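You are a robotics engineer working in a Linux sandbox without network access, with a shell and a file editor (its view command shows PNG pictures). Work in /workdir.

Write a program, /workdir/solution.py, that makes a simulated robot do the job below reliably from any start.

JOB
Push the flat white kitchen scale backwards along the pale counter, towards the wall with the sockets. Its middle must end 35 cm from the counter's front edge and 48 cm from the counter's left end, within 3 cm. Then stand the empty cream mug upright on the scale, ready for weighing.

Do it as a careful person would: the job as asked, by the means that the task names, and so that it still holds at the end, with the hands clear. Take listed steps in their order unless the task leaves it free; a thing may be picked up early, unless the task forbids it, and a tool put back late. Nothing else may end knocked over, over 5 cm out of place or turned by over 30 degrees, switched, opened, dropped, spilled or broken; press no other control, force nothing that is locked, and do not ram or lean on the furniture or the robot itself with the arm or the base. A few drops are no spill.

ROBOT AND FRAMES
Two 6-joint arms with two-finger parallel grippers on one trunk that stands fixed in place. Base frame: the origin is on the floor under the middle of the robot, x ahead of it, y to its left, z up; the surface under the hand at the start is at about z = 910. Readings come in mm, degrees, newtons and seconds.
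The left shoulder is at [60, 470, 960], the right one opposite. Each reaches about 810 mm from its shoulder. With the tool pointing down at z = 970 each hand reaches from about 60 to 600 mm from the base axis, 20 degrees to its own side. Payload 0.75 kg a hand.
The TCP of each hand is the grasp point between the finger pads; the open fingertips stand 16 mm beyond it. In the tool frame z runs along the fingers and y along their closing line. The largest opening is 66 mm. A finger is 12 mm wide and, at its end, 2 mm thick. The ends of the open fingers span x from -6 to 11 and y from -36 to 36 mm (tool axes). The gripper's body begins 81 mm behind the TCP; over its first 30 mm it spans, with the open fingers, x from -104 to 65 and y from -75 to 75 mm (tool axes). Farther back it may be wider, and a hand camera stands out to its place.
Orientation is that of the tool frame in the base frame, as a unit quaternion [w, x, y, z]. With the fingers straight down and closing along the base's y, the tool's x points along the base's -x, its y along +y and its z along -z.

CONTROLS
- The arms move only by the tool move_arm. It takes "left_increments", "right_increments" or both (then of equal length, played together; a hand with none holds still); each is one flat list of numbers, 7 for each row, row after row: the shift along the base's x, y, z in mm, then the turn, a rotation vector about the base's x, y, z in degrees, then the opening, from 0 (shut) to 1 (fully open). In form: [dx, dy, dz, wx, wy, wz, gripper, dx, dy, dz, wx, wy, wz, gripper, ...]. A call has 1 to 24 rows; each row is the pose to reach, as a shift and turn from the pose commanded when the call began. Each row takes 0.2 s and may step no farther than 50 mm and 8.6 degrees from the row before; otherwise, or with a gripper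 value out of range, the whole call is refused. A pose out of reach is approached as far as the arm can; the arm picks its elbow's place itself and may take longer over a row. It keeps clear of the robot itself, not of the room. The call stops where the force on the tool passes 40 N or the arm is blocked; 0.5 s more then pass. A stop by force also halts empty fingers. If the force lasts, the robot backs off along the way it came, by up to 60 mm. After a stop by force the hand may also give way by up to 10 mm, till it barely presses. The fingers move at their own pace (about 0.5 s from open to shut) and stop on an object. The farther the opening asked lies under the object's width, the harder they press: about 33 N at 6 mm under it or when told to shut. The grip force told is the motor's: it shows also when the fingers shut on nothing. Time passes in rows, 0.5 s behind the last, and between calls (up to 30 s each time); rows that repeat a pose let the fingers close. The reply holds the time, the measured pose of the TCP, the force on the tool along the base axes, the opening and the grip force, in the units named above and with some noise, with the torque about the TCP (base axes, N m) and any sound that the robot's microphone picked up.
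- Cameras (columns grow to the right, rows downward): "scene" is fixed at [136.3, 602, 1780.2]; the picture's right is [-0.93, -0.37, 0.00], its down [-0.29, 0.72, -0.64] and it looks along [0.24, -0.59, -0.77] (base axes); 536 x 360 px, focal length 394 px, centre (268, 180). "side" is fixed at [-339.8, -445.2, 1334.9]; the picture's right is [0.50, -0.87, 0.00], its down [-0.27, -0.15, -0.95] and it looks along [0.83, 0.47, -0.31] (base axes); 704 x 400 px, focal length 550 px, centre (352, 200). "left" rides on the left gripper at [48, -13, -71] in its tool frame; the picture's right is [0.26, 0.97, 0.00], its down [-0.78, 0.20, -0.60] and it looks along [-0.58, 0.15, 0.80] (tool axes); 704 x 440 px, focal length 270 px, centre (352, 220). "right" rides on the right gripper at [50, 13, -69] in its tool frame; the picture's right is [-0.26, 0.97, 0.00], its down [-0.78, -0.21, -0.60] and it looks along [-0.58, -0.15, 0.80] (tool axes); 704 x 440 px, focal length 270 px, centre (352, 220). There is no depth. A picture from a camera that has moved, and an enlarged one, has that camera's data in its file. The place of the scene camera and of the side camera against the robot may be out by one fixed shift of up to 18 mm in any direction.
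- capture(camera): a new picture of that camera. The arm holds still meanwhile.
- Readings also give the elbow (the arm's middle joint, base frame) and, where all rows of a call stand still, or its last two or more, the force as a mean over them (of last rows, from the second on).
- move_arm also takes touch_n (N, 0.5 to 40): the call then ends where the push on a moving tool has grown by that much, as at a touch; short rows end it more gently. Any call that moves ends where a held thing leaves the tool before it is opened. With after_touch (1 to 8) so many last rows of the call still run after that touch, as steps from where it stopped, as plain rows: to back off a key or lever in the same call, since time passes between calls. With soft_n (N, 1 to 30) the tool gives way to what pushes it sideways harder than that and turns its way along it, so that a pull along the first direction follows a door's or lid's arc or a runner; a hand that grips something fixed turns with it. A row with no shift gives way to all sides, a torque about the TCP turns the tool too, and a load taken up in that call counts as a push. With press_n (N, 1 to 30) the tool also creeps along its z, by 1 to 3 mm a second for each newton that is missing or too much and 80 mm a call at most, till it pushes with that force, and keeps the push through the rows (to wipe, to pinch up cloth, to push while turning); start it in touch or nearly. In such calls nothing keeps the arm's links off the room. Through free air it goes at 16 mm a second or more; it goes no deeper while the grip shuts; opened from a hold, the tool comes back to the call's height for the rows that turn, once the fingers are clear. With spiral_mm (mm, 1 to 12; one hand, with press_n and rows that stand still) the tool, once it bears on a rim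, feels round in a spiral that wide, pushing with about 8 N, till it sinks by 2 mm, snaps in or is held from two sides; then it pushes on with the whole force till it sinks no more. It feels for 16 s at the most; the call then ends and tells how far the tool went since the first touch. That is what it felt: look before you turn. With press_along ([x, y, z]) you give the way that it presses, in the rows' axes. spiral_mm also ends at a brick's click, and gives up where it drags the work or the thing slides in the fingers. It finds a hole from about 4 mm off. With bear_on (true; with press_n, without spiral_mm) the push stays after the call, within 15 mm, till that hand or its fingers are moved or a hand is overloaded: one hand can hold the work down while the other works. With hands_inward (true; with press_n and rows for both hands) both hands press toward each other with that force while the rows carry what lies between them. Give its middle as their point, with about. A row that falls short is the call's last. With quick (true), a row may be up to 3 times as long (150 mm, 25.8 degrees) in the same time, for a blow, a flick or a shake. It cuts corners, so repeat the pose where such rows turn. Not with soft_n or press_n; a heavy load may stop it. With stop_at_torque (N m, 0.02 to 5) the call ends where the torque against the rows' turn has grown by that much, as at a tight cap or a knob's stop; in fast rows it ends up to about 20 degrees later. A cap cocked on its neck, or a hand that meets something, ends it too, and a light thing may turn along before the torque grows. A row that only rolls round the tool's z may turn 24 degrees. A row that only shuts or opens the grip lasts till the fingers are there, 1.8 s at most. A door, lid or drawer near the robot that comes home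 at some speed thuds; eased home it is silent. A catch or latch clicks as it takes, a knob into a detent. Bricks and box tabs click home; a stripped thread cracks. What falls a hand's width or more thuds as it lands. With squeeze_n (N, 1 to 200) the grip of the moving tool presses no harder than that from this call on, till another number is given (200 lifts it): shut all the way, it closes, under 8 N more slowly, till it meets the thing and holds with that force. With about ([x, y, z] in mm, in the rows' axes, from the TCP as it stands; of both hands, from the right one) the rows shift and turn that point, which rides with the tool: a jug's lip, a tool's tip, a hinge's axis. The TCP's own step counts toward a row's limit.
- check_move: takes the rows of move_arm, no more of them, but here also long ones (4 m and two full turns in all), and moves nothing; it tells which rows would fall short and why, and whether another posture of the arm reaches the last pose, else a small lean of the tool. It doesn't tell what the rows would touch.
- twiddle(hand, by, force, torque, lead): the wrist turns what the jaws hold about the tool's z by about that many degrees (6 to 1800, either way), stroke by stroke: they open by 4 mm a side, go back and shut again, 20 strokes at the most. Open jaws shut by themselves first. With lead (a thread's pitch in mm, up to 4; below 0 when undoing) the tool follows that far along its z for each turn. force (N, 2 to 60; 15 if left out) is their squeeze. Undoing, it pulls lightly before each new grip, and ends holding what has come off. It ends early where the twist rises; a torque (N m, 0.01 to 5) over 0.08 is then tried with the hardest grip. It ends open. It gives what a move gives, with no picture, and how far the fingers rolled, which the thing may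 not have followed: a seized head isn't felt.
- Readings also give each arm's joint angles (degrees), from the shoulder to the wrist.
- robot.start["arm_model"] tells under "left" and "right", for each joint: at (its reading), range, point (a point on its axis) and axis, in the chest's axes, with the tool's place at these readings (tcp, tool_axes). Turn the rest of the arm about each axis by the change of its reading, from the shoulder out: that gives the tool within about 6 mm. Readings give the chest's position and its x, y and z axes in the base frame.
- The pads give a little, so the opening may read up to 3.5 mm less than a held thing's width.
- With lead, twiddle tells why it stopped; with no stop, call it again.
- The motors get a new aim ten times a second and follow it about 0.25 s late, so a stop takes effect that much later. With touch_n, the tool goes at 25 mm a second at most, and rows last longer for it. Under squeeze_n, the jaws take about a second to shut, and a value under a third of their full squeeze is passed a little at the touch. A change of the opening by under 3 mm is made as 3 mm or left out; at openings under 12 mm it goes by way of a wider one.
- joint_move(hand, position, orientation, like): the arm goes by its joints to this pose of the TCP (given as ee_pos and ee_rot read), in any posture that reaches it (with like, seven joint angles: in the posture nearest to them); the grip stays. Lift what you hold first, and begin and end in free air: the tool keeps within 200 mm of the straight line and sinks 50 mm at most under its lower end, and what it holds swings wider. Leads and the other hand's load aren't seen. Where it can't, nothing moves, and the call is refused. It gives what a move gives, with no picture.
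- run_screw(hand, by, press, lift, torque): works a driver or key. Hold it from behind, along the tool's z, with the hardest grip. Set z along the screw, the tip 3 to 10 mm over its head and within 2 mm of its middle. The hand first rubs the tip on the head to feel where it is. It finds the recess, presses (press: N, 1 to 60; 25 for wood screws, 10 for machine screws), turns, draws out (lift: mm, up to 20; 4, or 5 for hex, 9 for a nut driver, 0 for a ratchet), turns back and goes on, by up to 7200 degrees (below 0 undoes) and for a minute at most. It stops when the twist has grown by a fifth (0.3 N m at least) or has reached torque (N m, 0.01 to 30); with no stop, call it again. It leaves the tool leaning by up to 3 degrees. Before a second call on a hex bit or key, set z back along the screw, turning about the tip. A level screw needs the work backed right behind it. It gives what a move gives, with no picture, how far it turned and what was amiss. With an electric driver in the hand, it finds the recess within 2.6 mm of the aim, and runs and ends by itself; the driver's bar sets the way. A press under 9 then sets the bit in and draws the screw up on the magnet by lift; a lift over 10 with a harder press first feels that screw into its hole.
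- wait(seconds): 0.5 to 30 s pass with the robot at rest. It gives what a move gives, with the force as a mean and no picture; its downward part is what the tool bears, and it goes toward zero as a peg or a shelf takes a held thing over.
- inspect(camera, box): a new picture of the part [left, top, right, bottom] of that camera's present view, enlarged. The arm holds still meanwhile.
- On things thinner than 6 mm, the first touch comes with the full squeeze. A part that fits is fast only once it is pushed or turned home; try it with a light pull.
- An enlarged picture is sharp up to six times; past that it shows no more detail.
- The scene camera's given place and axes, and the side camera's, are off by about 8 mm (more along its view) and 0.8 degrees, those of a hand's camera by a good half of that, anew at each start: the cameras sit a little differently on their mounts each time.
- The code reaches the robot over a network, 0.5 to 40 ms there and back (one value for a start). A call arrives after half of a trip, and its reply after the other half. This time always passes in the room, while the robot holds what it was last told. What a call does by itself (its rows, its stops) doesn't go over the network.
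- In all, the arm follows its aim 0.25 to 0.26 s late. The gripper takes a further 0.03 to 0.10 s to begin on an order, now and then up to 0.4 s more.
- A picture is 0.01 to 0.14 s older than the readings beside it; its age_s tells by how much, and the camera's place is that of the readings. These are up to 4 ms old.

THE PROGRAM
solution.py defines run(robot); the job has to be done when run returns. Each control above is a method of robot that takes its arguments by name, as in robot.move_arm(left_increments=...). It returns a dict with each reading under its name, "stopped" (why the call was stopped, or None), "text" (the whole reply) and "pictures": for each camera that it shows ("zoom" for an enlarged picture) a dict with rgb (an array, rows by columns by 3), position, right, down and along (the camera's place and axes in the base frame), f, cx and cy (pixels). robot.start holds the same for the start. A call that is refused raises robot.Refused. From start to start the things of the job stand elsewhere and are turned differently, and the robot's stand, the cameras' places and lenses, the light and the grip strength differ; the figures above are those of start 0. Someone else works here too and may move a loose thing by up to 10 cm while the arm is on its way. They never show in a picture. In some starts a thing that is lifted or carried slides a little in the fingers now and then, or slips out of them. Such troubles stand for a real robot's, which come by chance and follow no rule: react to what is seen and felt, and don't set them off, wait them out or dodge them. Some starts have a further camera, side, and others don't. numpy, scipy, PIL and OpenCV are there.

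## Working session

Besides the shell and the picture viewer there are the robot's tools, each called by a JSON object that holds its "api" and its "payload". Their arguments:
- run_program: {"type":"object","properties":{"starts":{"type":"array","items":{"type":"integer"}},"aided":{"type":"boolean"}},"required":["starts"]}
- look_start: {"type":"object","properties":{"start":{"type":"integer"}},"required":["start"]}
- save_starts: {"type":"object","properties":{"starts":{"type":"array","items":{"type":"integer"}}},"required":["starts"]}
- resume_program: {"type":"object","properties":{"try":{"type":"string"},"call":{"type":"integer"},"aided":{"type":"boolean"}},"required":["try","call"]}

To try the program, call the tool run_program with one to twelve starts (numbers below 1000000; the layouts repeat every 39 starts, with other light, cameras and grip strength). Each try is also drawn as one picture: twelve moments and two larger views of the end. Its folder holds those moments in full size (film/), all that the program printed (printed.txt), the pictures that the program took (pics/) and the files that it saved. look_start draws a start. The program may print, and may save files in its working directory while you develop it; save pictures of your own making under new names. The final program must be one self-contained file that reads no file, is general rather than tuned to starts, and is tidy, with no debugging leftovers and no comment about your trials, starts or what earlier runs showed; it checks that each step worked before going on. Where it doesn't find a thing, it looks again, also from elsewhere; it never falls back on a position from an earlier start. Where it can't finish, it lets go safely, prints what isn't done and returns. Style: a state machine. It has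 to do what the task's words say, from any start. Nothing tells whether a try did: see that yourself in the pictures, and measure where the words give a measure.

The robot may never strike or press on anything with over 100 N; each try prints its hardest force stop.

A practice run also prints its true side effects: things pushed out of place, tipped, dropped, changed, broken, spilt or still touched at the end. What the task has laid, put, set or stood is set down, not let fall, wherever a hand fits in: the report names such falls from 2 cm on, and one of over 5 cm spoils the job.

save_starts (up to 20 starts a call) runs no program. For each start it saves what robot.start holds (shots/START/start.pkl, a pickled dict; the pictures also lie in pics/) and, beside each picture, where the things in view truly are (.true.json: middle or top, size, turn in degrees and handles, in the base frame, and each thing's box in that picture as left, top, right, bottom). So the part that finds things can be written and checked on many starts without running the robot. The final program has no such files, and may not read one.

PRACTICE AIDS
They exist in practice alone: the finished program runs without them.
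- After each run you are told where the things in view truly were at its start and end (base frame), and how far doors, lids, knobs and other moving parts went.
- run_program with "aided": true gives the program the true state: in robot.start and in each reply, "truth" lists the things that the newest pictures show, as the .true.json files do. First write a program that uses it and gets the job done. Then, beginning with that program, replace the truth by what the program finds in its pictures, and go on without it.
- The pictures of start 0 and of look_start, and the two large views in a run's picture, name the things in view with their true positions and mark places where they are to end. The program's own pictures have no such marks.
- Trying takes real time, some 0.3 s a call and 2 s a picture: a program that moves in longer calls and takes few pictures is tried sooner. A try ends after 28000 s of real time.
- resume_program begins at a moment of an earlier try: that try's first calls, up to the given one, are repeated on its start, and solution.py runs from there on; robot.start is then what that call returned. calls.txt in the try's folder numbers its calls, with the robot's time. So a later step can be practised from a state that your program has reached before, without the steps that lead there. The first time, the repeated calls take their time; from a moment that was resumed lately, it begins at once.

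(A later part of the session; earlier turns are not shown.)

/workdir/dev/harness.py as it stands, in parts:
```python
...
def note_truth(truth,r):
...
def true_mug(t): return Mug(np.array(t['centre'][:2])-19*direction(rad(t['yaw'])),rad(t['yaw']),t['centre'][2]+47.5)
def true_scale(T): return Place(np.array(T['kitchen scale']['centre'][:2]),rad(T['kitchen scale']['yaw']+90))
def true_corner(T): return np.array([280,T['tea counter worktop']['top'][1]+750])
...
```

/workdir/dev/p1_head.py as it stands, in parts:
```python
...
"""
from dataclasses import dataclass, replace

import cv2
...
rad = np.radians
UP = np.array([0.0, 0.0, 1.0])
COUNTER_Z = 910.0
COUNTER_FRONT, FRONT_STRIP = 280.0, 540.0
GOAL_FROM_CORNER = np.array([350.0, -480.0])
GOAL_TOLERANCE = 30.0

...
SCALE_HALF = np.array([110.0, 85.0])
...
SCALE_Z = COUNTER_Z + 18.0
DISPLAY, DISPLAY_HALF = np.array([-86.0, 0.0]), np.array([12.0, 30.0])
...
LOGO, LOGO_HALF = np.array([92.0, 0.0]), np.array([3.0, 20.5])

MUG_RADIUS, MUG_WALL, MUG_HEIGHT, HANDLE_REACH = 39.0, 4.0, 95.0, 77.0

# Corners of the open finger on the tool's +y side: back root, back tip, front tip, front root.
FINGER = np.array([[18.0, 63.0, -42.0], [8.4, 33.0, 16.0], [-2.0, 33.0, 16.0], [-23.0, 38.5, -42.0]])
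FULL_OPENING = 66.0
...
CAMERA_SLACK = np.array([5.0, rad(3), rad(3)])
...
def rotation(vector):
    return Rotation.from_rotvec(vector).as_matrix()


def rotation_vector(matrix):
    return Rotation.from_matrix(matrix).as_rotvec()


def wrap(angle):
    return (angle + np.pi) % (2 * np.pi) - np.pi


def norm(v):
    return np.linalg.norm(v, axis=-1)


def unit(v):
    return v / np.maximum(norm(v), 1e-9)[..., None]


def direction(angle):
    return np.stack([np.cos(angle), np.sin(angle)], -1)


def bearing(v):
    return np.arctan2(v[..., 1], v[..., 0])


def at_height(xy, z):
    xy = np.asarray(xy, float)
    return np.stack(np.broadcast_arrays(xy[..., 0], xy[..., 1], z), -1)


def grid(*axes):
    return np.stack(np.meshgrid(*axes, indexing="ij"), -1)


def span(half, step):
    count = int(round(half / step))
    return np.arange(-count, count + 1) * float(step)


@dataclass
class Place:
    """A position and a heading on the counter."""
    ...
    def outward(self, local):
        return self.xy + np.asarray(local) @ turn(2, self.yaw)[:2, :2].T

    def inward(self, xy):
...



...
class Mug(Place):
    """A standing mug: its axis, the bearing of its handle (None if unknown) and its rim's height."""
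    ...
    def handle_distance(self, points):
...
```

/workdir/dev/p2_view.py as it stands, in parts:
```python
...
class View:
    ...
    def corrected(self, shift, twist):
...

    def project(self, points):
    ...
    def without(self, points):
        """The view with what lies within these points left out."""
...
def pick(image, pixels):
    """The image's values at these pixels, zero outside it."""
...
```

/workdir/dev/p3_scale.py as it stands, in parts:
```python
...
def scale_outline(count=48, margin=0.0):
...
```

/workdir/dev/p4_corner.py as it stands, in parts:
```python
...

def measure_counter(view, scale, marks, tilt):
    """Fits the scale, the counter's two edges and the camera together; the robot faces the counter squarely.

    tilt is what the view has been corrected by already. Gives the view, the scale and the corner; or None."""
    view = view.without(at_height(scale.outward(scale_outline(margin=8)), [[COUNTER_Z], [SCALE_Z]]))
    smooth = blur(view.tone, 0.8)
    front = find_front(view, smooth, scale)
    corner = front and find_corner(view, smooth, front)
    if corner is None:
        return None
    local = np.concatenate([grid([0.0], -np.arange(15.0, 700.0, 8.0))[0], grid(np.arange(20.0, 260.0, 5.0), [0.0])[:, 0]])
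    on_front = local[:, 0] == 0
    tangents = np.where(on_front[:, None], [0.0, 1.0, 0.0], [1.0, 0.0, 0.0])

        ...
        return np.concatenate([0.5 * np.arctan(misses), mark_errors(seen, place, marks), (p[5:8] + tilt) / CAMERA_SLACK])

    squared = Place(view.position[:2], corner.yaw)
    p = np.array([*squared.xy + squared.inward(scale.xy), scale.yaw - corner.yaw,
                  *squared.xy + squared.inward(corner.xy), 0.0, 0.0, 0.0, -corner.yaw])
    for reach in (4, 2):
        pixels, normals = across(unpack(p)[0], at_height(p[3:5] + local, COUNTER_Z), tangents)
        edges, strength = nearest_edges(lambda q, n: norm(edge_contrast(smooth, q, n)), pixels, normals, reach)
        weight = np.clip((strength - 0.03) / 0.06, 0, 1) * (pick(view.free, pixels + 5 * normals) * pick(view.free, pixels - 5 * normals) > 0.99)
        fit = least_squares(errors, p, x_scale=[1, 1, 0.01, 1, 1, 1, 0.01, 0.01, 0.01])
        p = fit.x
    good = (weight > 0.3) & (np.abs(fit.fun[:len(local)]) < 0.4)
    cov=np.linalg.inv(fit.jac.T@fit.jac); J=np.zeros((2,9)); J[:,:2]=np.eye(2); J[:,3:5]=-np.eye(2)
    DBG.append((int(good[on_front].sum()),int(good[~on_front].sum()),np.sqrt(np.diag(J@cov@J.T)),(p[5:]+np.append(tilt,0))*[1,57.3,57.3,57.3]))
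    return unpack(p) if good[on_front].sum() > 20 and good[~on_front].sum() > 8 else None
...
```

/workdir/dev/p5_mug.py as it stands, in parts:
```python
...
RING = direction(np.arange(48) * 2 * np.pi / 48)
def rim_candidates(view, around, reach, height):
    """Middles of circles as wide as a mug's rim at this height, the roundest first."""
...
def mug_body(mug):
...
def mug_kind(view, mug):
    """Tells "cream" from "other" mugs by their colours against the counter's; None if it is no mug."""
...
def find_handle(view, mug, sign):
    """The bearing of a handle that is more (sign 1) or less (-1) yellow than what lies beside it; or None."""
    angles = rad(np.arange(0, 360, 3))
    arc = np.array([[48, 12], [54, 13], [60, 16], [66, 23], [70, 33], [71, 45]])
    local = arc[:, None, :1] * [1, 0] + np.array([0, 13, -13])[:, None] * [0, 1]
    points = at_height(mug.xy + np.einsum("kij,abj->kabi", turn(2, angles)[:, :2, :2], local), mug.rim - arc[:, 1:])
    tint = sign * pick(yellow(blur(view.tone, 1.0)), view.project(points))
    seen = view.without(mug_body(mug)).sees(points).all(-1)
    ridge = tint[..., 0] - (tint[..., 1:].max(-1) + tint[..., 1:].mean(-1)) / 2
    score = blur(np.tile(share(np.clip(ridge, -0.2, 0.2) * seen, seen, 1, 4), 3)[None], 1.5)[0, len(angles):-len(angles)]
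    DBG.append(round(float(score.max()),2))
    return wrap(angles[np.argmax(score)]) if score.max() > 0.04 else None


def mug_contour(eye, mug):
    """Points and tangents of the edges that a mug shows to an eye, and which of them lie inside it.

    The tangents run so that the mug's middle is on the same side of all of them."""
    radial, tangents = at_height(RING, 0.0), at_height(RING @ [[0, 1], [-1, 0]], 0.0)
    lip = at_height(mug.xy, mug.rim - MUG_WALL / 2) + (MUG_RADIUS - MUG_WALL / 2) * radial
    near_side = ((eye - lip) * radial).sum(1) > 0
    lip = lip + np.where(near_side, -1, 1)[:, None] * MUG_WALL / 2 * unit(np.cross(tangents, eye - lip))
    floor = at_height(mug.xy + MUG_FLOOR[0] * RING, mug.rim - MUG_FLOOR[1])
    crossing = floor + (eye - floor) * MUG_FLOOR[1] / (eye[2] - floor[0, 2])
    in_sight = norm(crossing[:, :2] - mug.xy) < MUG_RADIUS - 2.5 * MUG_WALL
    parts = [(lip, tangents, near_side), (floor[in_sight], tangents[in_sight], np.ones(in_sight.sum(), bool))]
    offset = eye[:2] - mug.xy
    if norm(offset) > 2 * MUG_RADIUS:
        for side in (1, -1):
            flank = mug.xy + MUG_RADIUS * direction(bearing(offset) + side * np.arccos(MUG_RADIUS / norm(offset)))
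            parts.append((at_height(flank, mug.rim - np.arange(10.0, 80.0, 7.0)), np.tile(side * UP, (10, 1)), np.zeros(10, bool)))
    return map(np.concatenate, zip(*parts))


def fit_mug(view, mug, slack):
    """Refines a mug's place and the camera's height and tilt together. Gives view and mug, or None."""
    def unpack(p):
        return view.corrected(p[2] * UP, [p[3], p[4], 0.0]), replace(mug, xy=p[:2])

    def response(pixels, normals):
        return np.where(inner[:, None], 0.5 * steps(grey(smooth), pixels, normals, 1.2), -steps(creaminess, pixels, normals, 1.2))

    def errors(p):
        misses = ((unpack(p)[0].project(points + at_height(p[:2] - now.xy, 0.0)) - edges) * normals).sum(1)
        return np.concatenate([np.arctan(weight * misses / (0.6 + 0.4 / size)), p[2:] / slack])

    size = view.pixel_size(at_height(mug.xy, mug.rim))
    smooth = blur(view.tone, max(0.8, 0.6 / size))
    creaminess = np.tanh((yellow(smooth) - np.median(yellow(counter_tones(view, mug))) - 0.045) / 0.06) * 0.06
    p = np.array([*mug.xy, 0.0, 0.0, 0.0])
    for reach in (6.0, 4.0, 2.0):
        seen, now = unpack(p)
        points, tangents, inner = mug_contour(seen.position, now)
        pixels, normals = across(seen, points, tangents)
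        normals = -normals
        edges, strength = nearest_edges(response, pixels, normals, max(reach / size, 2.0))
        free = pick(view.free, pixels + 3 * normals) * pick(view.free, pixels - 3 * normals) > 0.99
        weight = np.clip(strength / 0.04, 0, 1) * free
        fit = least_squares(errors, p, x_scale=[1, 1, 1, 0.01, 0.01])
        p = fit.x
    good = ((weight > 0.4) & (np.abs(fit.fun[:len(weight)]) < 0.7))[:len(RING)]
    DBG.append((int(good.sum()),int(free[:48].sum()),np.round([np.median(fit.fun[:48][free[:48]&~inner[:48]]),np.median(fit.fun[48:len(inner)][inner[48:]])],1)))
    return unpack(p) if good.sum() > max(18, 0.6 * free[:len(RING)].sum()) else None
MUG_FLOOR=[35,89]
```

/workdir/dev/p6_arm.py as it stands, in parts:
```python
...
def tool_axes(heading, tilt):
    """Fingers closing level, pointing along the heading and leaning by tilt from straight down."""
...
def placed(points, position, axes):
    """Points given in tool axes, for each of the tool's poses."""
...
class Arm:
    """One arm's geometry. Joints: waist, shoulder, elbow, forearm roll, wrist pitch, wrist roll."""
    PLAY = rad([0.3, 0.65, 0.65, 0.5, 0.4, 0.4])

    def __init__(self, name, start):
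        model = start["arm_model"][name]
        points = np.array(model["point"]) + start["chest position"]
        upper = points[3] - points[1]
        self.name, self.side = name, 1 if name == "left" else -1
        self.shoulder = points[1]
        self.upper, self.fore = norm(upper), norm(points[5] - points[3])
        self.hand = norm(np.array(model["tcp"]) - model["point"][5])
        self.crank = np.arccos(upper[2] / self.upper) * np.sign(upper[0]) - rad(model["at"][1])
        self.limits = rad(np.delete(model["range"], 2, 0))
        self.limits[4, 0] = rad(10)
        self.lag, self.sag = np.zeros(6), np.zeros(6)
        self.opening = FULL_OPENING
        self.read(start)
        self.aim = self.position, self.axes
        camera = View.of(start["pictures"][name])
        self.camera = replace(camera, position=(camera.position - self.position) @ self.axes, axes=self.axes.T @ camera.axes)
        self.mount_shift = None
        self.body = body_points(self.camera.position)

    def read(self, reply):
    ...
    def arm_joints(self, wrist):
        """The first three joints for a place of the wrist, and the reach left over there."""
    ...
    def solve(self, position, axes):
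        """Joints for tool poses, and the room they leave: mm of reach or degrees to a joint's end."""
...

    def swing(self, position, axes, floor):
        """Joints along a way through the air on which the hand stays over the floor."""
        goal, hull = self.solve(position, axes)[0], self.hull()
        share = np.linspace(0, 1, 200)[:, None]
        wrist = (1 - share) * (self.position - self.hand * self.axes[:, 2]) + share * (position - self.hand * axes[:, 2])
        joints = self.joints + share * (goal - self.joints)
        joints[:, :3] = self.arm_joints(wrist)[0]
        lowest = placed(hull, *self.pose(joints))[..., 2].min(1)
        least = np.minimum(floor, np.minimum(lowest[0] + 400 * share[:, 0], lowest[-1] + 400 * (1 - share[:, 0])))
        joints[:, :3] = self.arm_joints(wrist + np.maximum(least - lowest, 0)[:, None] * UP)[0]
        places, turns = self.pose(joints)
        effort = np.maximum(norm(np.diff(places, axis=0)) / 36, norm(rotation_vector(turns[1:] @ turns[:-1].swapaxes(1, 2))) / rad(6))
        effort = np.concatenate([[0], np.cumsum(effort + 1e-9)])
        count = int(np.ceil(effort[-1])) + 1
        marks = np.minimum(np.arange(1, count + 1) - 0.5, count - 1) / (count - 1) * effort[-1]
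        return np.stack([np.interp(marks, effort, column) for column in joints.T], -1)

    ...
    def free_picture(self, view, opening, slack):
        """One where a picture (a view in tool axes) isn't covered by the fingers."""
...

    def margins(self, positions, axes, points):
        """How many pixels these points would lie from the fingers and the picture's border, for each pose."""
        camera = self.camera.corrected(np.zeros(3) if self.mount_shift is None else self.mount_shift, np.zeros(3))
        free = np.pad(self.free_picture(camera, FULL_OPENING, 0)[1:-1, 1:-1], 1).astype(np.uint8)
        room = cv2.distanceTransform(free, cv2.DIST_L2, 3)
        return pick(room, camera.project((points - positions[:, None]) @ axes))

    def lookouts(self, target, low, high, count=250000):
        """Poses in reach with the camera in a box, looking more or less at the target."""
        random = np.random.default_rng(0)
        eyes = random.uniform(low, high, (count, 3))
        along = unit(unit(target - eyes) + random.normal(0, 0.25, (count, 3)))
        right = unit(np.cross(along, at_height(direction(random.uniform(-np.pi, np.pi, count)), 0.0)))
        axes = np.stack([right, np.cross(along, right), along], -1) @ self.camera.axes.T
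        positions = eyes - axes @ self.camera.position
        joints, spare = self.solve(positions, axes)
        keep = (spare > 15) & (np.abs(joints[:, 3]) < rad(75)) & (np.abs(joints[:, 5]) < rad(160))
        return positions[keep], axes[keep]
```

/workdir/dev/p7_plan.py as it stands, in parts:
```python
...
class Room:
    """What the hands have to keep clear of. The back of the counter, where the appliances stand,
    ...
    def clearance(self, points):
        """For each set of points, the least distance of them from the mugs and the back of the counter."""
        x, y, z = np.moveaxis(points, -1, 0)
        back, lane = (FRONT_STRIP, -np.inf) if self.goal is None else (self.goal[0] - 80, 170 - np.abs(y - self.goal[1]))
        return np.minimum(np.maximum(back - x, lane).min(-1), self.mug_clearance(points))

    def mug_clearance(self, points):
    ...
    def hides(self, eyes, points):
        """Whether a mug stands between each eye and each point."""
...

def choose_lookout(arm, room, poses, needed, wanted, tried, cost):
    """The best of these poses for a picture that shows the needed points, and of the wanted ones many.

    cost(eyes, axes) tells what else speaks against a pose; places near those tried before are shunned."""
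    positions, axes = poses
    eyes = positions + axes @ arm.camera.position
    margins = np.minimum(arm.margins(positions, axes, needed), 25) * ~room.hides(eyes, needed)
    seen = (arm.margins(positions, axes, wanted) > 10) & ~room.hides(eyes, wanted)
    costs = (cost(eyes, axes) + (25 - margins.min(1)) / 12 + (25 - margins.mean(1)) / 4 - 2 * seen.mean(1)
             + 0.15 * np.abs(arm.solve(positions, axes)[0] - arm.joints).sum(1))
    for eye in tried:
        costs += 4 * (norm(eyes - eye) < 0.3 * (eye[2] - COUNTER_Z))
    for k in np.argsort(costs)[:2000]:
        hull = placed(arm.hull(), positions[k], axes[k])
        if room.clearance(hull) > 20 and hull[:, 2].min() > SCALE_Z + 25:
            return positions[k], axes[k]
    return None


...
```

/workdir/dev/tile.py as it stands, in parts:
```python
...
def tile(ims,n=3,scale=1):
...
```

```bash
cd /workdir; python3 - <<'E'
s=open('dev/p6_arm.py').read()
s=s.replace("PLAY = rad([0.3, 0.65, 0.65, 0.5, 0.4, 0.4])","PLAY = rad([0.1, 0.85, 0.45, 0.15, 0.2, 0.15])")
old=s[s.index('    def swing('):s.index('        places, turns = self.pose(joints)')]
s=s.replace(old,'''    def swing(self, position, axes):
        """Joints along a way to a pose on which the hand stays in the free air over the counter's front."""
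        share = np.linspace(0, 1, 200)[:, None]
        wrist = (1 - share) * (self.position - self.hand * self.axes[:, 2]) + share * (position - self.hand * axes[:, 2])
        joints = self.joints + share * (self.solve(position, axes)[0] - self.joints)
        joints[:, :3] = self.arm_joints(wrist)[0]
        hull = placed(self.hull(), *self.pose(joints))
        for axis, sense, excess in ((2, 1, FREE_AIR_Z - hull[..., 2].min(1)), (0, -1, hull[..., 0].max(1) - FREE_AIR_X)):
            allowed = (1 - share[:, 0]) * max(excess[0], 0) + share[:, 0] * max(excess[-1], 0)
            wrist[:, axis] += sense * np.maximum(excess - allowed, 0)
        joints[:, :3] = self.arm_joints(wrist)[0]
''')
old=s[s.index('    def margins('):]
s=s.replace(old,'''    def margins(self, positions, axes, points):
        """By how many degrees these points would lie clear of the fingers and the picture's border, for each pose."""
        camera = self.camera.corrected(np.zeros(3) if self.mount_shift is None else self.mount_shift, self.droop)
        free = np.pad(self.free_picture(camera, FULL_OPENING, 0)[1:-1, 1:-1], 1).astype(np.uint8)
        pixels = camera.project((points - positions[:, None]) @ axes)
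        stretch = (1 + (norm(pixels - camera.centre) / camera.focal) ** 2) ** 0.8
        return np.degrees(pick(cv2.distanceTransform(free, cv2.DIST_L2, 3), pixels) / camera.focal / stretch)

    def easy(self, positions, axes):
        """Those of the poses that the arm takes with ease."""
        joints, spare = self.solve(positions, axes)
        keep = (spare > 15) & (np.abs(joints[:, 3]) < rad(100)) & (np.abs(joints[:, 5]) < rad(160))
        return positions[keep], axes[keep]

    def lookouts(self, target, low, high, count=200000):
        """Poses with the camera in a box, looking more or less at the target."""
        random = np.random.default_rng(0)
        eyes = random.uniform(low, high, (count, 3))
        along = unit(unit(target - eyes) + random.normal(0, 0.25, (count, 3)))
        right = unit(np.cross(along, at_height(direction(random.uniform(-np.pi, np.pi, count)), 0.0)))
        axes = np.stack([right, np.cross(along, right), along], -1) @ self.camera.axes.T
        return self.easy(eyes - axes @ self.camera.position, axes)

    def poses_over(self, position, axes, low, high, count=20000):
        """Poses over a given one by low to high mm, turned only a little against it."""
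        random = np.random.default_rng(0)
        return self.easy(position + random.uniform([-120, -120, low], [120, 120, high], (count, 3)),
                         rotation(random.normal(0, rad(9), (count, 3))) @ axes)
''')
s=s.replace("        self.mount_shift = None\n","        self.mount_shift, self.droop = None, np.zeros(3)\n")
open('dev/p6_arm.py','w').write(s)
s=open('dev/p1_head.py').read()
s=s.replace("COUNTER_FRONT, FRONT_STRIP = 280.0, 540.0\nGOAL_FROM_CORNER = np.array([350.0, -480.0])\nGOAL_TOLERANCE = 30.0",
'''COUNTER_FRONT = 275.0
FREE_AIR_X, FREE_AIR_Z = 520.0, COUNTER_Z + 135.0

# The front edge is rounded: its middle lies this far behind the outline that shows from above.
EDGE_ROUNDING = 6.0
GOAL_FROM_CORNER = np.array([350.0 + EDGE_ROUNDING, -480.0])
GOAL_TOLERANCE = 30.0''')
s=s.replace("39.0, 4.0, 95.0, 77.0\n","39.0, 4.0, 95.0, 77.0\nMUG_DEPTH = 89.0\n")
open('dev/p1_head.py','w').write(s)

s=open('dev/p5_mug.py').read()
s=s.replace("MUG_FLOOR=[35,89]\n","").replace("MUG_FLOOR[0]","(MUG_RADIUS - MUG_WALL)").replace("MUG_FLOOR[1]","MUG_DEPTH")
s=s.replace("        normals = -normals\n","").replace("at_height(RING @ [[0, 1], [-1, 0]], 0.0)","at_height(RING @ [[0, -1], [1, 0]], 0.0)").replace("unit(np.cross(tangents, eye - lip))","unit(np.cross(eye - lip, tangents))").replace("np.tile(side * UP","np.tile(-side * UP")
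s=s.replace("- 0.045) / 0.06","- 0.06) / 0.06").replace("def fit_mug(view, mug, slack):","def fit_mug(view, mug):").replace("p[2:] / slack","p[2:] / CAMERA_SLACK")
s='\n'.join(l for l in s.split('\n') if 'DBG' not in l)
old=s[s.index("    return wrap(angles[np.argmax(score)])"):s.index("def mug_contour")]
s=s.replace(old,'''    best = np.argmax(score)
    elsewhere = np.abs(wrap(angles - angles[best])) > rad(25)
    clear = score[best] > max(0.03, 2.2 * score[elsewhere].max()) and (seen.sum(1) >= 3).mean() > 0.6
    return wrap(angles[best]) if clear else None


''')
s+='''

def find_mugs(view, scale, around, reach):
    """The standing mugs in a picture, as pairs of kind and mug, the clearest first."""
    found = []
    for score, xy in rim_candidates(view, around, reach, COUNTER_Z + MUG_HEIGHT):
        mug = Mug(xy, None)
        if scale is not None and (np.abs(scale.inward(xy)) < SCALE_HALF).all():
            score, xy = (rim_candidates(view, xy, (10, 10), SCALE_Z + MUG_HEIGHT) or [(0.0, xy)])[0]
            mug = Mug(xy, None, SCALE_Z + MUG_HEIGHT)
        kind = mug_kind(view, mug) if score > 0.5 else None
        if kind and all(norm(mug.xy - other.xy) > 1.7 * MUG_RADIUS for _, other in found):
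            found.append((kind, replace(mug, yaw=find_handle(view, mug, 1 if kind == "cream" else -1))))
    return found
'''
open('dev/p5_mug.py','w').write(s)

s=open('dev/p4_corner.py').read()
s='\n'.join(l for l in s.split('\n') if 'DBG' not in l and 'cov=np' not in l)
s=s.replace("def measure_counter(view, scale, marks, tilt):","def measure_counter(read, view, scale, marks, mugs):")
s=s.replace('''    tilt is what the view has been corrected by already. Gives the view, the scale and the corner; or None."""
    view = view.without(at_height(scale.outward(scale_outline(margin=8)), [[COUNTER_Z], [SCALE_Z]]))
''','''    read is the view as it was taken, view the one corrected by the scale's marks.
    Gives the view, the scale, the corner and how many mm the scale's distance from it may be off; or None."""
    tilt = np.array([view.position[2] - read.position[2], *rotation_vector(view.axes @ read.axes.T)[:2]])
    view = view.without(at_height(scale.outward(scale_outline(margin=8)), [[COUNTER_Z], [SCALE_Z]]))
    for mug in mugs:
        view = view.without(mug_body(mug))
''')
old=s[s.index("    return unpack(p) if good"):]
s=s.replace(old,'''    if any(good[part].sum() < max(least, 0.5 * free[part].sum()) for part, least in ((on_front, 20), (~on_front, 10))):
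        return None
    spread = np.linalg.inv(fit.jac.T @ fit.jac)
    seen, place, xy = unpack(p)
    return replace(seen, free=read.free), place, xy, np.sqrt(np.trace(spread[:2, :2] + spread[3:5, 3:5] - 2 * spread[:2, 3:5]))
''')
s=s.replace("        weight = np.clip((strength - 0.03) / 0.06, 0, 1) * (pick(view.free, pixels + 5 * normals) * pick(view.free, pixels - 5 * normals) > 0.99)\n","        free = pick(view.free, pixels + 5 * normals) * pick(view.free, pixels - 5 * normals) > 0.99\n        weight = np.clip((strength - 0.03) / 0.06, 0, 1) * free\n")
open('dev/p4_corner.py','w').write(s)

s=open('dev/p7_plan.py').read()
s=s[:s.index('def choose_lookout')]
s=s.replace("(FRONT_STRIP, -np.inf)","(FREE_AIR_X + 25, -np.inf)").replace("self.goal[0] - 80,","FREE_AIR_X + 25,")
s=s.replace("""        back, lane = (FREE_AIR_X + 25, -np.inf) if self.goal is None else (FREE_AIR_X + 25, 170 - np.abs(y - self.goal[1]))
        return np.minimum(np.maximum(back - x, lane).min(-1), self.mug_clearance(points))""","""        lane = -np.inf if self.goal is None else LANE_HALF_WIDTH - np.abs(points[..., 1] - self.goal[1])
        return np.minimum(np.maximum(FREE_AIR_X + 30 - points[..., 0], lane).min(-1), self.mug_clearance(points))""").replace("        x, y, z = np.moveaxis(points, -1, 0)\n","")
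s=s.replace("@dataclass\nclass Room","LANE_HALF_WIDTH = 175.0\n\n\n@dataclass\nclass Room")
s+='''def in_free_air(hull):
    return (hull[..., 2].min(-1) >= FREE_AIR_Z - 1) & (hull[..., 0].max(-1) <= FREE_AIR_X + 1)


def way_out(arm, room, position, axes):
    """Where the best straight way from a pose into the free air ends; the hand isn't turned on it."""
    hull = placed(arm.hull(), position, axes)
    if in_free_air(hull):
        return position
    angles = grid(bearing(arm.shoulder - position) + rad(span(75, 15)), rad(np.arange(20, 91, 10))).reshape(-1, 2)
    ways = at_height(direction(angles[:, 0]) * np.cos(angles[:, 1:]), np.sin(angles[:, 1]))
    lengths = np.maximum((FREE_AIR_Z - hull[:, 2].min()) / ways[:, 2], (hull[:, 0].max() - FREE_AIR_X) / np.maximum(-ways[:, 0], 0.01))
    shifts = (lengths[:, None] * np.linspace(0, 1, 13)[1:])[..., None] * ways[:, None]
    spare = arm.solve(position + shifts, axes)[1].min(1)
    clear = np.minimum(room.clearance(hull + shifts[:, :, None]), 30)
    return position + shifts[np.argmax(clear.min(1) + clear.mean(1) + 3 * np.minimum(spare, 8) - lengths / 30), -1]


def choose_lookout(arm, room, poses, needed, wanted, tried, cost):
    """The best of these poses for a picture that shows the needed points, and many of the wanted ones; or None.

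    cost(eyes, axes) tells what else speaks against a pose; places near the eyes tried before are shunned."""
    positions, axes = poses
    if not len(positions):
        return None
    eyes = positions + axes @ arm.camera.position
    margins = np.minimum(arm.margins(positions, axes, needed), 7) * ~room.hides(eyes, needed)
    seen = (arm.margins(positions, axes, wanted) > 3) & ~room.hides(eyes, wanted)
    costs = (cost(eyes, axes) + (7 - margins.min(1)) / 3 + (7 - margins.mean(1)) - 2 * seen.mean(1)
             + 0.15 * np.abs(arm.solve(positions, axes)[0] - arm.joints).sum(1))
    for eye in tried:
        costs += 3 * (norm(eyes - eye) < 0.25 * (eye[2] - COUNTER_Z))
    for k in np.argsort(costs)[:3000]:
        hull = placed(arm.hull(), positions[k], axes[k])
        if room.clearance(hull) > 20 and hull[:, 2].min() > SCALE_Z + 40:
            return positions[k], axes[k]
    return None


def scale_marks(scale):
    corners = grid([-98.0, -74.0], [-66.0, 32.0]).reshape(-1, 2)
    return at_height(scale.outward(np.concatenate([corners, [DISPLAY, LOGO + [0, 21], LOGO - [0, 21]]])), SCALE_Z)


def survey_pose(arm, room, scale, corner, tried):
    """A pose high up, about midway between the scale and the counter's left end, that shows them both."""
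    if corner is None:
        needed, middle = scale_marks(scale), scale.xy[1] + 240
        wanted = at_height(grid(COUNTER_FRONT + np.array([0, 100]), scale.xy[1] + np.arange(280, 700, 50)), COUNTER_Z).reshape(-1, 3)
    else:
        needed = np.concatenate([scale_marks(scale), at_height(corner + [[0, 0], [80, 0], [0, -120]], COUNTER_Z)])
        wanted = at_height(corner + [[0, -200], [0, -280], [0, -360], [0, -440], [130, 0], [180, 0]], COUNTER_Z)
        middle = (scale.xy[1] + corner[1]) / 2
    poses = arm.lookouts(np.concatenate([needed, wanted]).mean(0), [COUNTER_FRONT + 25, middle - 150, 1200],
                         [COUNTER_FRONT + 140, middle + 200, 1440])
    return choose_lookout(arm, room, poses, needed, wanted, tried,
                          lambda eyes, _: np.abs(eyes[:, 1] - middle) / 200 + np.maximum(1330 - eyes[:, 2], 0) / 100)


def overhead_pose(arm, room, needed, wanted, tried):
    """A pose for a steep look down at some points."""
    middle = needed.mean(0)
    poses = arm.lookouts(middle, middle + [-300, -200, 180], middle + [120, 350, 380])
    return choose_lookout(arm, room, poses, needed, wanted, tried, lambda eyes, _: norm(eyes[:, :2] - middle[:2]) / 120)


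def close_pose(arm, room, position, axes, needed, heights, tried):
    """A pose much like the given one, some way over it, from which the needed points are in sight."""
    def cost(eyes, others):
        shift = eyes - others @ arm.camera.position - position
        return norm(shift[:, :2]) / 90 + shift[:, 2] / 120 + norm(rotation_vector(others @ axes.T)) / rad(16)

    return choose_lookout(arm, room, arm.poses_over(position, axes, *heights), needed, needed, tried, cost)


# ---------------------------------------------------------------- planning the pushes

PUSH_Z = COUNTER_Z + 8.5
RUN_UP = 22.0


def scale_holds():
    """Ways to set the open fingers against the scale so that it can't turn: against a side, or astride a corner.

    Each is the middle between the tips with their heading, the way the scale then goes, and the leeway in that."""
    holds = [(Place(-SCALE_HALF * direction(way), way), way, rad(3)) for way in rad([0, 90, -90])]
    for side in (1, -1):
        for heading in rad([35, 45, 55]):
            gap = FULL_OPENING * direction(heading)[::-1]
            holds.append((Place((gap / 2 - SCALE_HALF) * [1, side], side * heading), side * bearing(SCALE_HALF - gap), rad(7)))
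    return holds


@dataclass
class Push:
    arm: Arm
    hold: Place
    tilt: float
    shift: np.ndarray

    def pose(self, scale, along, height=0.0):
        """The tool's pose when it has gone so far from its first touch."""
        axes = tool_axes(scale.yaw + self.hold.yaw, self.tilt)
        tips = scale.outward(self.hold.xy) + np.asarray(along, float)[..., None] * unit(self.shift)
        return at_height(tips - (axes @ [-2, 0, 16])[:2], PUSH_Z + height - (axes @ [3, 0, 16])[2]), axes


def plan_leg(arms, room, scale, hold, shift):
    """The cost of one straight push, and the push as it is best made; the cost is infinite if it can't be."""
    best = np.inf, None
    along = np.linspace(0, norm(shift), 2 + int(norm(shift) / 20))
    swept = room.mug_clearance(at_height(scale.outward(scale_outline(96)) + along[:, None, None] * unit(shift), SCALE_Z))
    if swept.min() < min(10, swept[0] - 1) or swept.min() <= 0:
        return best
    along = np.concatenate([[-RUN_UP - 15, -RUN_UP], along[::2], along[-1:]])
    heights = np.where(along < -RUN_UP, 45.0, 0.0)
    for arm, tilt in product(arms, rad([0, 6, 12, 18, 24, 30, 36])):
        push = Push(arm, hold, tilt, shift)
        positions, axes = push.pose(scale, along, heights)
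        joints, spare = arm.solve(positions, axes)
        cost = (tilt / rad(25)) ** 2 + max(45 - spare.min(), 0) / 40 + max(25 - swept.min(), 0) / 25
        if spare.min() > 12 and np.abs(joints[:, 5]).max() < rad(140) and cost < best[0]:
            clear = room.clearance(placed(arm.hull(), positions, axes)).min()
            cost += max(30 - clear, 0) / 10
            if clear > 10 and cost < best[0]:
                best = cost, push
    return best


def plan_push(arms, room, scale):
    """The first of one or two pushes that bring the scale to its goal, or at least nearer; or None."""
    wanted, holds = room.goal - scale.xy, scale_holds()
    plans = []
    for hold, way, leeway in holds:
        way = scale.yaw + way + np.clip(wrap(bearing(wanted) - scale.yaw - way), -leeway, leeway)
        plans.append([(hold, max(wanted @ direction(way), 0) * direction(way))])
    for (first, way, _), (second, then, _) in permutations(holds, 2):
        ways = direction(scale.yaw + np.array([way, then]))
        if abs(np.sin(way - then)) > 0.25:
            lengths = np.linalg.solve(ways.T, wanted)
            if lengths.min() > 10:
                plans.append(list(zip((first, second), lengths[:, None] * ways)))

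    def left_over(plan):
        return norm(wanted - sum(shift for _, shift in plan))

    def effort(plan):
        sideways = sum(abs(hold.yaw) > rad(80) for hold, _ in plan)
        return len(plan) + 1.5 * sideways + (left_over(plan) / 9) ** 2

    best = np.inf, None
    for plan in sorted((p for p in plans if left_over(p) < min(0.75 * norm(wanted), 22)), key=effort):
        cost, place, pushes = effort(plan), scale, []
        for hold, shift in plan:
            if cost < best[0]:
                more, push = plan_leg(arms, room, place, hold, shift)
                cost, place, pushes = cost + more, Place(place.xy + shift, place.yaw), pushes + [push]
        if cost < best[0]:
            best = cost, pushes[0]
    return best[1]


# ---------------------------------------------------------------- planning the mug's way

CARRY_RIM = SCALE_Z + 22.0 + MUG_HEIGHT


@dataclass
class Pinch:
    """A grip on a mug's wall, one finger inside: on the hand's left (side 1) or right, the hand leaning along the wall."""
    arm: Arm
    side: int
    tilt: float

    def pose(self, xy, rim, heading):
        axes = tool_axes(heading, self.tilt)
        wall = (MUG_RADIUS - MUG_WALL / 2) * direction(heading + self.side * np.pi / 2)
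        depth = np.interp(self.tilt, rad([20, 45]), [15.0, 9.0])
        return at_height(xy + wall + 7 * np.tan(self.tilt) * direction(heading), rim - depth) - axes @ [3, 0, 2], axes

    def clear_pose(self, xy, rim, heading):
        """The pose with the fingers just drawn out of the mug."""
        return self.pose(xy - 10 * np.tan(self.tilt) * direction(heading), rim + 38, heading)


@dataclass
class Carry:
    pinch: Pinch
    heading: float
    turn: float
    via: np.ndarray
    target: Mug
    cost: float

    def way(self, mug):
        """Middles, rim heights and headings from over the mug's place to over its target."""
        stops = np.array([mug.xy, self.via, self.target.xy])
        marks = np.concatenate([[0], np.cumsum(norm(np.diff(stops, axis=0)) + 1e-6)])
        along = np.linspace(0, marks[-1], 2 + int(max(marks[-1] / 18, abs(self.turn) / rad(5))))
        xy = np.stack([np.interp(along, marks, column) for column in stops.T], -1)
        rims = np.interp(marks[-1] - along, [0, 60], [self.target.rim + 16, CARRY_RIM])
        return xy, rims, self.heading + self.turn * along / marks[-1]


def carried_points(xy, rims, yaws):
    """Points low on the outline of a mug with its handle, for each of its places."""
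    handle = np.array([[HANDLE_REACH], [60.0]]) * direction(yaws)[:, None]
    outline = np.concatenate([np.broadcast_to(MUG_RADIUS * RING[::3], (len(xy), 16, 2)), handle], 1)
    return at_height(xy[:, None] + outline, rims[:, None] - 60)


def pinch_costs(pinch, room, mug, headings):
    """What speaks against each heading for a pinch on a mug that stands in a place."""
    arm, costs = pinch.arm, np.full(len(headings), np.inf)
    positions, axes = pinch.pose(mug.xy, mug.rim, headings)
    joints, spare = arm.solve(positions, axes)
    for higher in (pinch.pose(mug.xy, mug.rim + 16, headings), pinch.clear_pose(mug.xy, mug.rim, headings)):
        spare = np.minimum(spare, arm.solve(*higher)[1])
    able = (spare > 7) & (np.abs(joints[:, 5]) < rad(140)) & (np.abs(joints[:, 3]) < rad(100))
    if mug.yaw is not None:
        able &= np.abs(wrap(headings + pinch.side * np.pi / 2 - mug.yaw)) > rad(45)
    hull = placed(arm.hull(), positions[able], axes[able])
    clear = room.clearance(hull)
    if mug.yaw is not None:
        clear = np.minimum(clear, mug.handle_distance(hull).min(-1) + 4)
    costs[able] = np.where(clear > 10, np.maximum(28 - clear, 0) / 12 + np.maximum(25 - spare[able], 0) / 20, np.inf)
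    return costs


def plan_carry(arms, room, mug, targets):
    """The best way to take the mug to one of the targets (pairs of a cost and a place); or None.

    The room must not hold this mug itself."""
    headings, options = rad(np.arange(-180, 180, 6.0)), []
    for arm, side, tilt in product(arms, (1, -1), rad(np.arange(6, 49, 3))):
        pinch = Pinch(arm, side, tilt)
        picks = pinch_costs(pinch, room, mug, headings) + (tilt / rad(26)) ** 3
        if np.isfinite(picks).any():
            for cost, target in targets:
                turns = wrap(headings - headings[:, None])
                costs = cost + picks[:, None] + pinch_costs(pinch, room, target, headings) + np.abs(turns) / rad(150)
                for i in np.argsort(costs.min(1))[:6]:
                    j = np.argmin(costs[i])
                    options.append(Carry(pinch, headings[i], turns[i, j], mug.xy, target, costs[i, j]))
    for carry in sorted((c for c in options if c.cost < np.inf), key=lambda c: c.cost)[:150]:
        end, arm = carry.target.xy, carry.pinch.arm
        for via in ((mug.xy + end) / 2, np.array([min(mug.xy[0], 450), end[1] + 50]), np.array([330.0, (mug.xy[1] + end[1]) / 2])):
            carry.via = via
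            xy, rims, heading = carry.way(mug)
            positions, axes = carry.pinch.pose(xy, rims, heading)
            joints, spare = arm.solve(positions, axes)
            load = room.clearance(carried_points(xy, rims, mug.yaw + heading - carry.heading))
            if (spare.min() > 4 and np.abs(np.diff(joints, axis=0)).max() < rad(20) and load.min() > min(15, load[0] - 1)
                    and room.clearance(placed(arm.hull(MUG_WALL), positions, axes)).min() > 10):
                return carry
    return None


def scale_targets(scale, arms):
    """Places for the mug on the scale: its middle, or a little toward the nearer shoulder."""
    toward = unit(min((arm.shoulder[:2] - scale.xy for arm in arms), key=norm))
    return [(offset / 14, Mug(scale.xy + offset * toward, None, SCALE_Z + MUG_HEIGHT)) for offset in (0, 8, 16)]


def free_spots(room, scale, mug):
    """Places on the counter's front where the mug can stand for a while, the nearest first."""
    spots = grid(COUNTER_FRONT + np.array([75, 130, 185]), room.goal[1] + np.arange(-100, 401, 50)).reshape(-1, 2)
    from_scale = norm(np.maximum(np.abs(scale.inward(spots)) - SCALE_HALF, 0))
    able = (from_scale > HANDLE_REACH + 15) & (room.mug_clearance(at_height(spots[:, None], COUNTER_Z)) > HANDLE_REACH + 15)
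    return [Mug(xy, None) for xy in sorted(spots[able & (norm(spots - mug.xy) > 50)], key=lambda xy: norm(xy - mug.xy))]
'''
open('dev/p7_plan.py','w').write(s)
s=open('dev/p1_head.py').read()
s=s.replace("from dataclasses import dataclass, replace\n","from collections import Counter\nfrom dataclasses import dataclass, replace\nfrom itertools import permutations, product\n")
open('dev/p1_head.py','w').write(s)
E
cat > dev/t8.py <<'E'
exec(open('dev/data.py').read())
def load(s):
    st=pickle.load(open(f'shots/{s}/start.pkl','rb')); T={}
    for f in sorted(glob.glob(f'shots/{s}/pics/*.true.json'))[::-1]: note_truth(T,{'truth':json.load(open(f))['things']})
    arms=[Arm(n,st) for n in ('left','right')]
    return arms,true_scale(T),true_corner(T)+[-11,0]+GOAL_FROM_CORNER,true_mug(T['cream']),true_mug(T['blue']) if 'blue' in T else Mug(np.array([430,200.]),1.57)
if __name__=='__main__':
  for s in range(20):
    arms,S,G,M,B=load(s); out=f'{s} {G-S.xy}'; t=time.time()
    for i in range(3):
        if norm(G-S.xy)<14: break
        p=plan_push(arms,Room(G,(M,B)),S)
        if p is None: out+=' NONE'; break
        cl=Room(G,(M,B)).clearance(placed(p.arm.hull(),*p.pose(S,np.linspace(-22,norm(p.shift),10)))).min()
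        out+=f' | {p.arm.name[0]} h{np.degrees(p.hold.yaw):.0f} t{np.degrees(p.tilt):.0f} {np.round(p.shift)} c{cl:.0f}'; S=Place(S.xy+p.shift,S.yaw)
    t1=time.time(); c=plan_carry(arms,Room(G,(B,)),M,scale_targets(Place(G),arms))
    out+=' || '+(f'{c.pinch.arm.name[0]} s{c.pinch.side} t{np.degrees(c.pinch.tilt):.0f} h{np.degrees(c.heading):.0f} turn{np.degrees(c.turn):.0f} off{norm(c.target.xy-G):.0f} via{np.round(c.via)} {c.cost:.1f}' if c else 'NONE')
    print(out,round(t1-t,1),round(time.time()-t1,1))
E
python3 dev/t8.py
```

```text
0 [141.  73.] | r h35 t0 [141.  73.] c28 || r s1 t30 h6 turn36 off0 via[ 483. -112.] 2.3 0.0 0.5
1 [ 182. -104.] NONE || r s1 t48 h60 turn0 off0 via[415. -80.] 7.4 0.1 0.3
2 [209. -70.] | r h-45 t0 [116. -70.] c42 | r h0 t12 [93.  0.] c99 || r s1 t48 h72 turn-12 off0 via[413. -80.] 6.8 0.1 0.4
3 [227.  60.] | r h35 t6 [225.  66.] c32 || r s1 t36 h48 turn0 off0 via[464. -49.] 3.3 0.0 0.5
4 [163.  10.] | r h0 t12 [163.   9.] c95 || r s1 t42 h84 turn-24 off0 via[491.   6.] 4.9 0.0 0.4
5 [255.  35.] | r h35 t0 [82. 35.] c131 | r h0 t12 [173.   0.] c76 || r s1 t36 h72 turn-18 off0 via[475. -35.] 3.4 0.3 0.5
6 [174.  71.] | r h35 t6 [174.  71.] c25 || r s1 t36 h54 turn0 off0 via[478. -83.] 3.3 0.0 0.5
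7 [200. 100.] | r h35 t6 [200. 100.] c24 || r s1 t36 h36 turn12 off0 via[478. -26.] 3.6 0.0 0.5
8 [255. -51.] | r h-35 t0 [119. -51.] c94 | r h0 t12 [136.   0.] c99 || NONE 0.2 0.3
9 [217.  52.] | r h0 t0 [96.  0.] c101 | r h35 t0 [121.  52.] c28 || r s1 t30 h96 turn-42 off0 via[ 415. -130.] 2.4 0.0 0.5
10 [233.  -6.] | r h0 t12 [233.  -6.] c98 || NONE 0.0 0.3
11 [158. -23.] | r h-35 t0 [ 54. -23.] c22 | r h0 t12 [104.   0.] c98 || r s-1 t36 h72 turn-54 off0 via[482. -24.] 3.7 0.3 0.4
12 [262.  90.] | r h35 t0 [262.  90.] c30 || r s1 t30 h60 turn-6 off0 via[ 490. -110.] 2.3 0.0 0.5
13 [186. -63.] | r h-45 t0 [104. -63.] c16 | r h0 t12 [82.  0.] c99 || r s1 t45 h60 turn0 off0 via[450. -80.] 5.9 0.2 0.4
14 [259.  41.] | l h0 t12 [163.   0.] c59 | r h35 t36 [96. 41.] c24 || l s-1 t39 h-42 turn-6 off16 via[487. 141.] 5.6 0.5 0.3
15 [203. 110.] | r h35 t0 [203. 110.] c28 || r s1 t30 h48 turn0 off0 via[499. -78.] 2.0 0.0 0.5
16 [206.  59.] | r h35 t0 [206.  60.] c35 || r s-1 t30 h54 turn-42 off0 via[ 516. -124.] 2.3 0.0 0.4
17 [66. 23.] | r h35 t36 [66. 23.] c24 || l s-1 t39 h-90 turn36 off16 via[457. 155.] 5.7 0.2 0.3
18 [255.  68.] | r h35 t6 [253.  74.] c32 || r s-1 t36 h6 turn6 off0 via[467. -53.] 3.3 0.0 0.5
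19 [208. 133.] | r h45 t0 [208. 133.] c20 || r s1 t30 h72 turn-18 off0 via[483. -97.] 2.2 0.0 0.5
```

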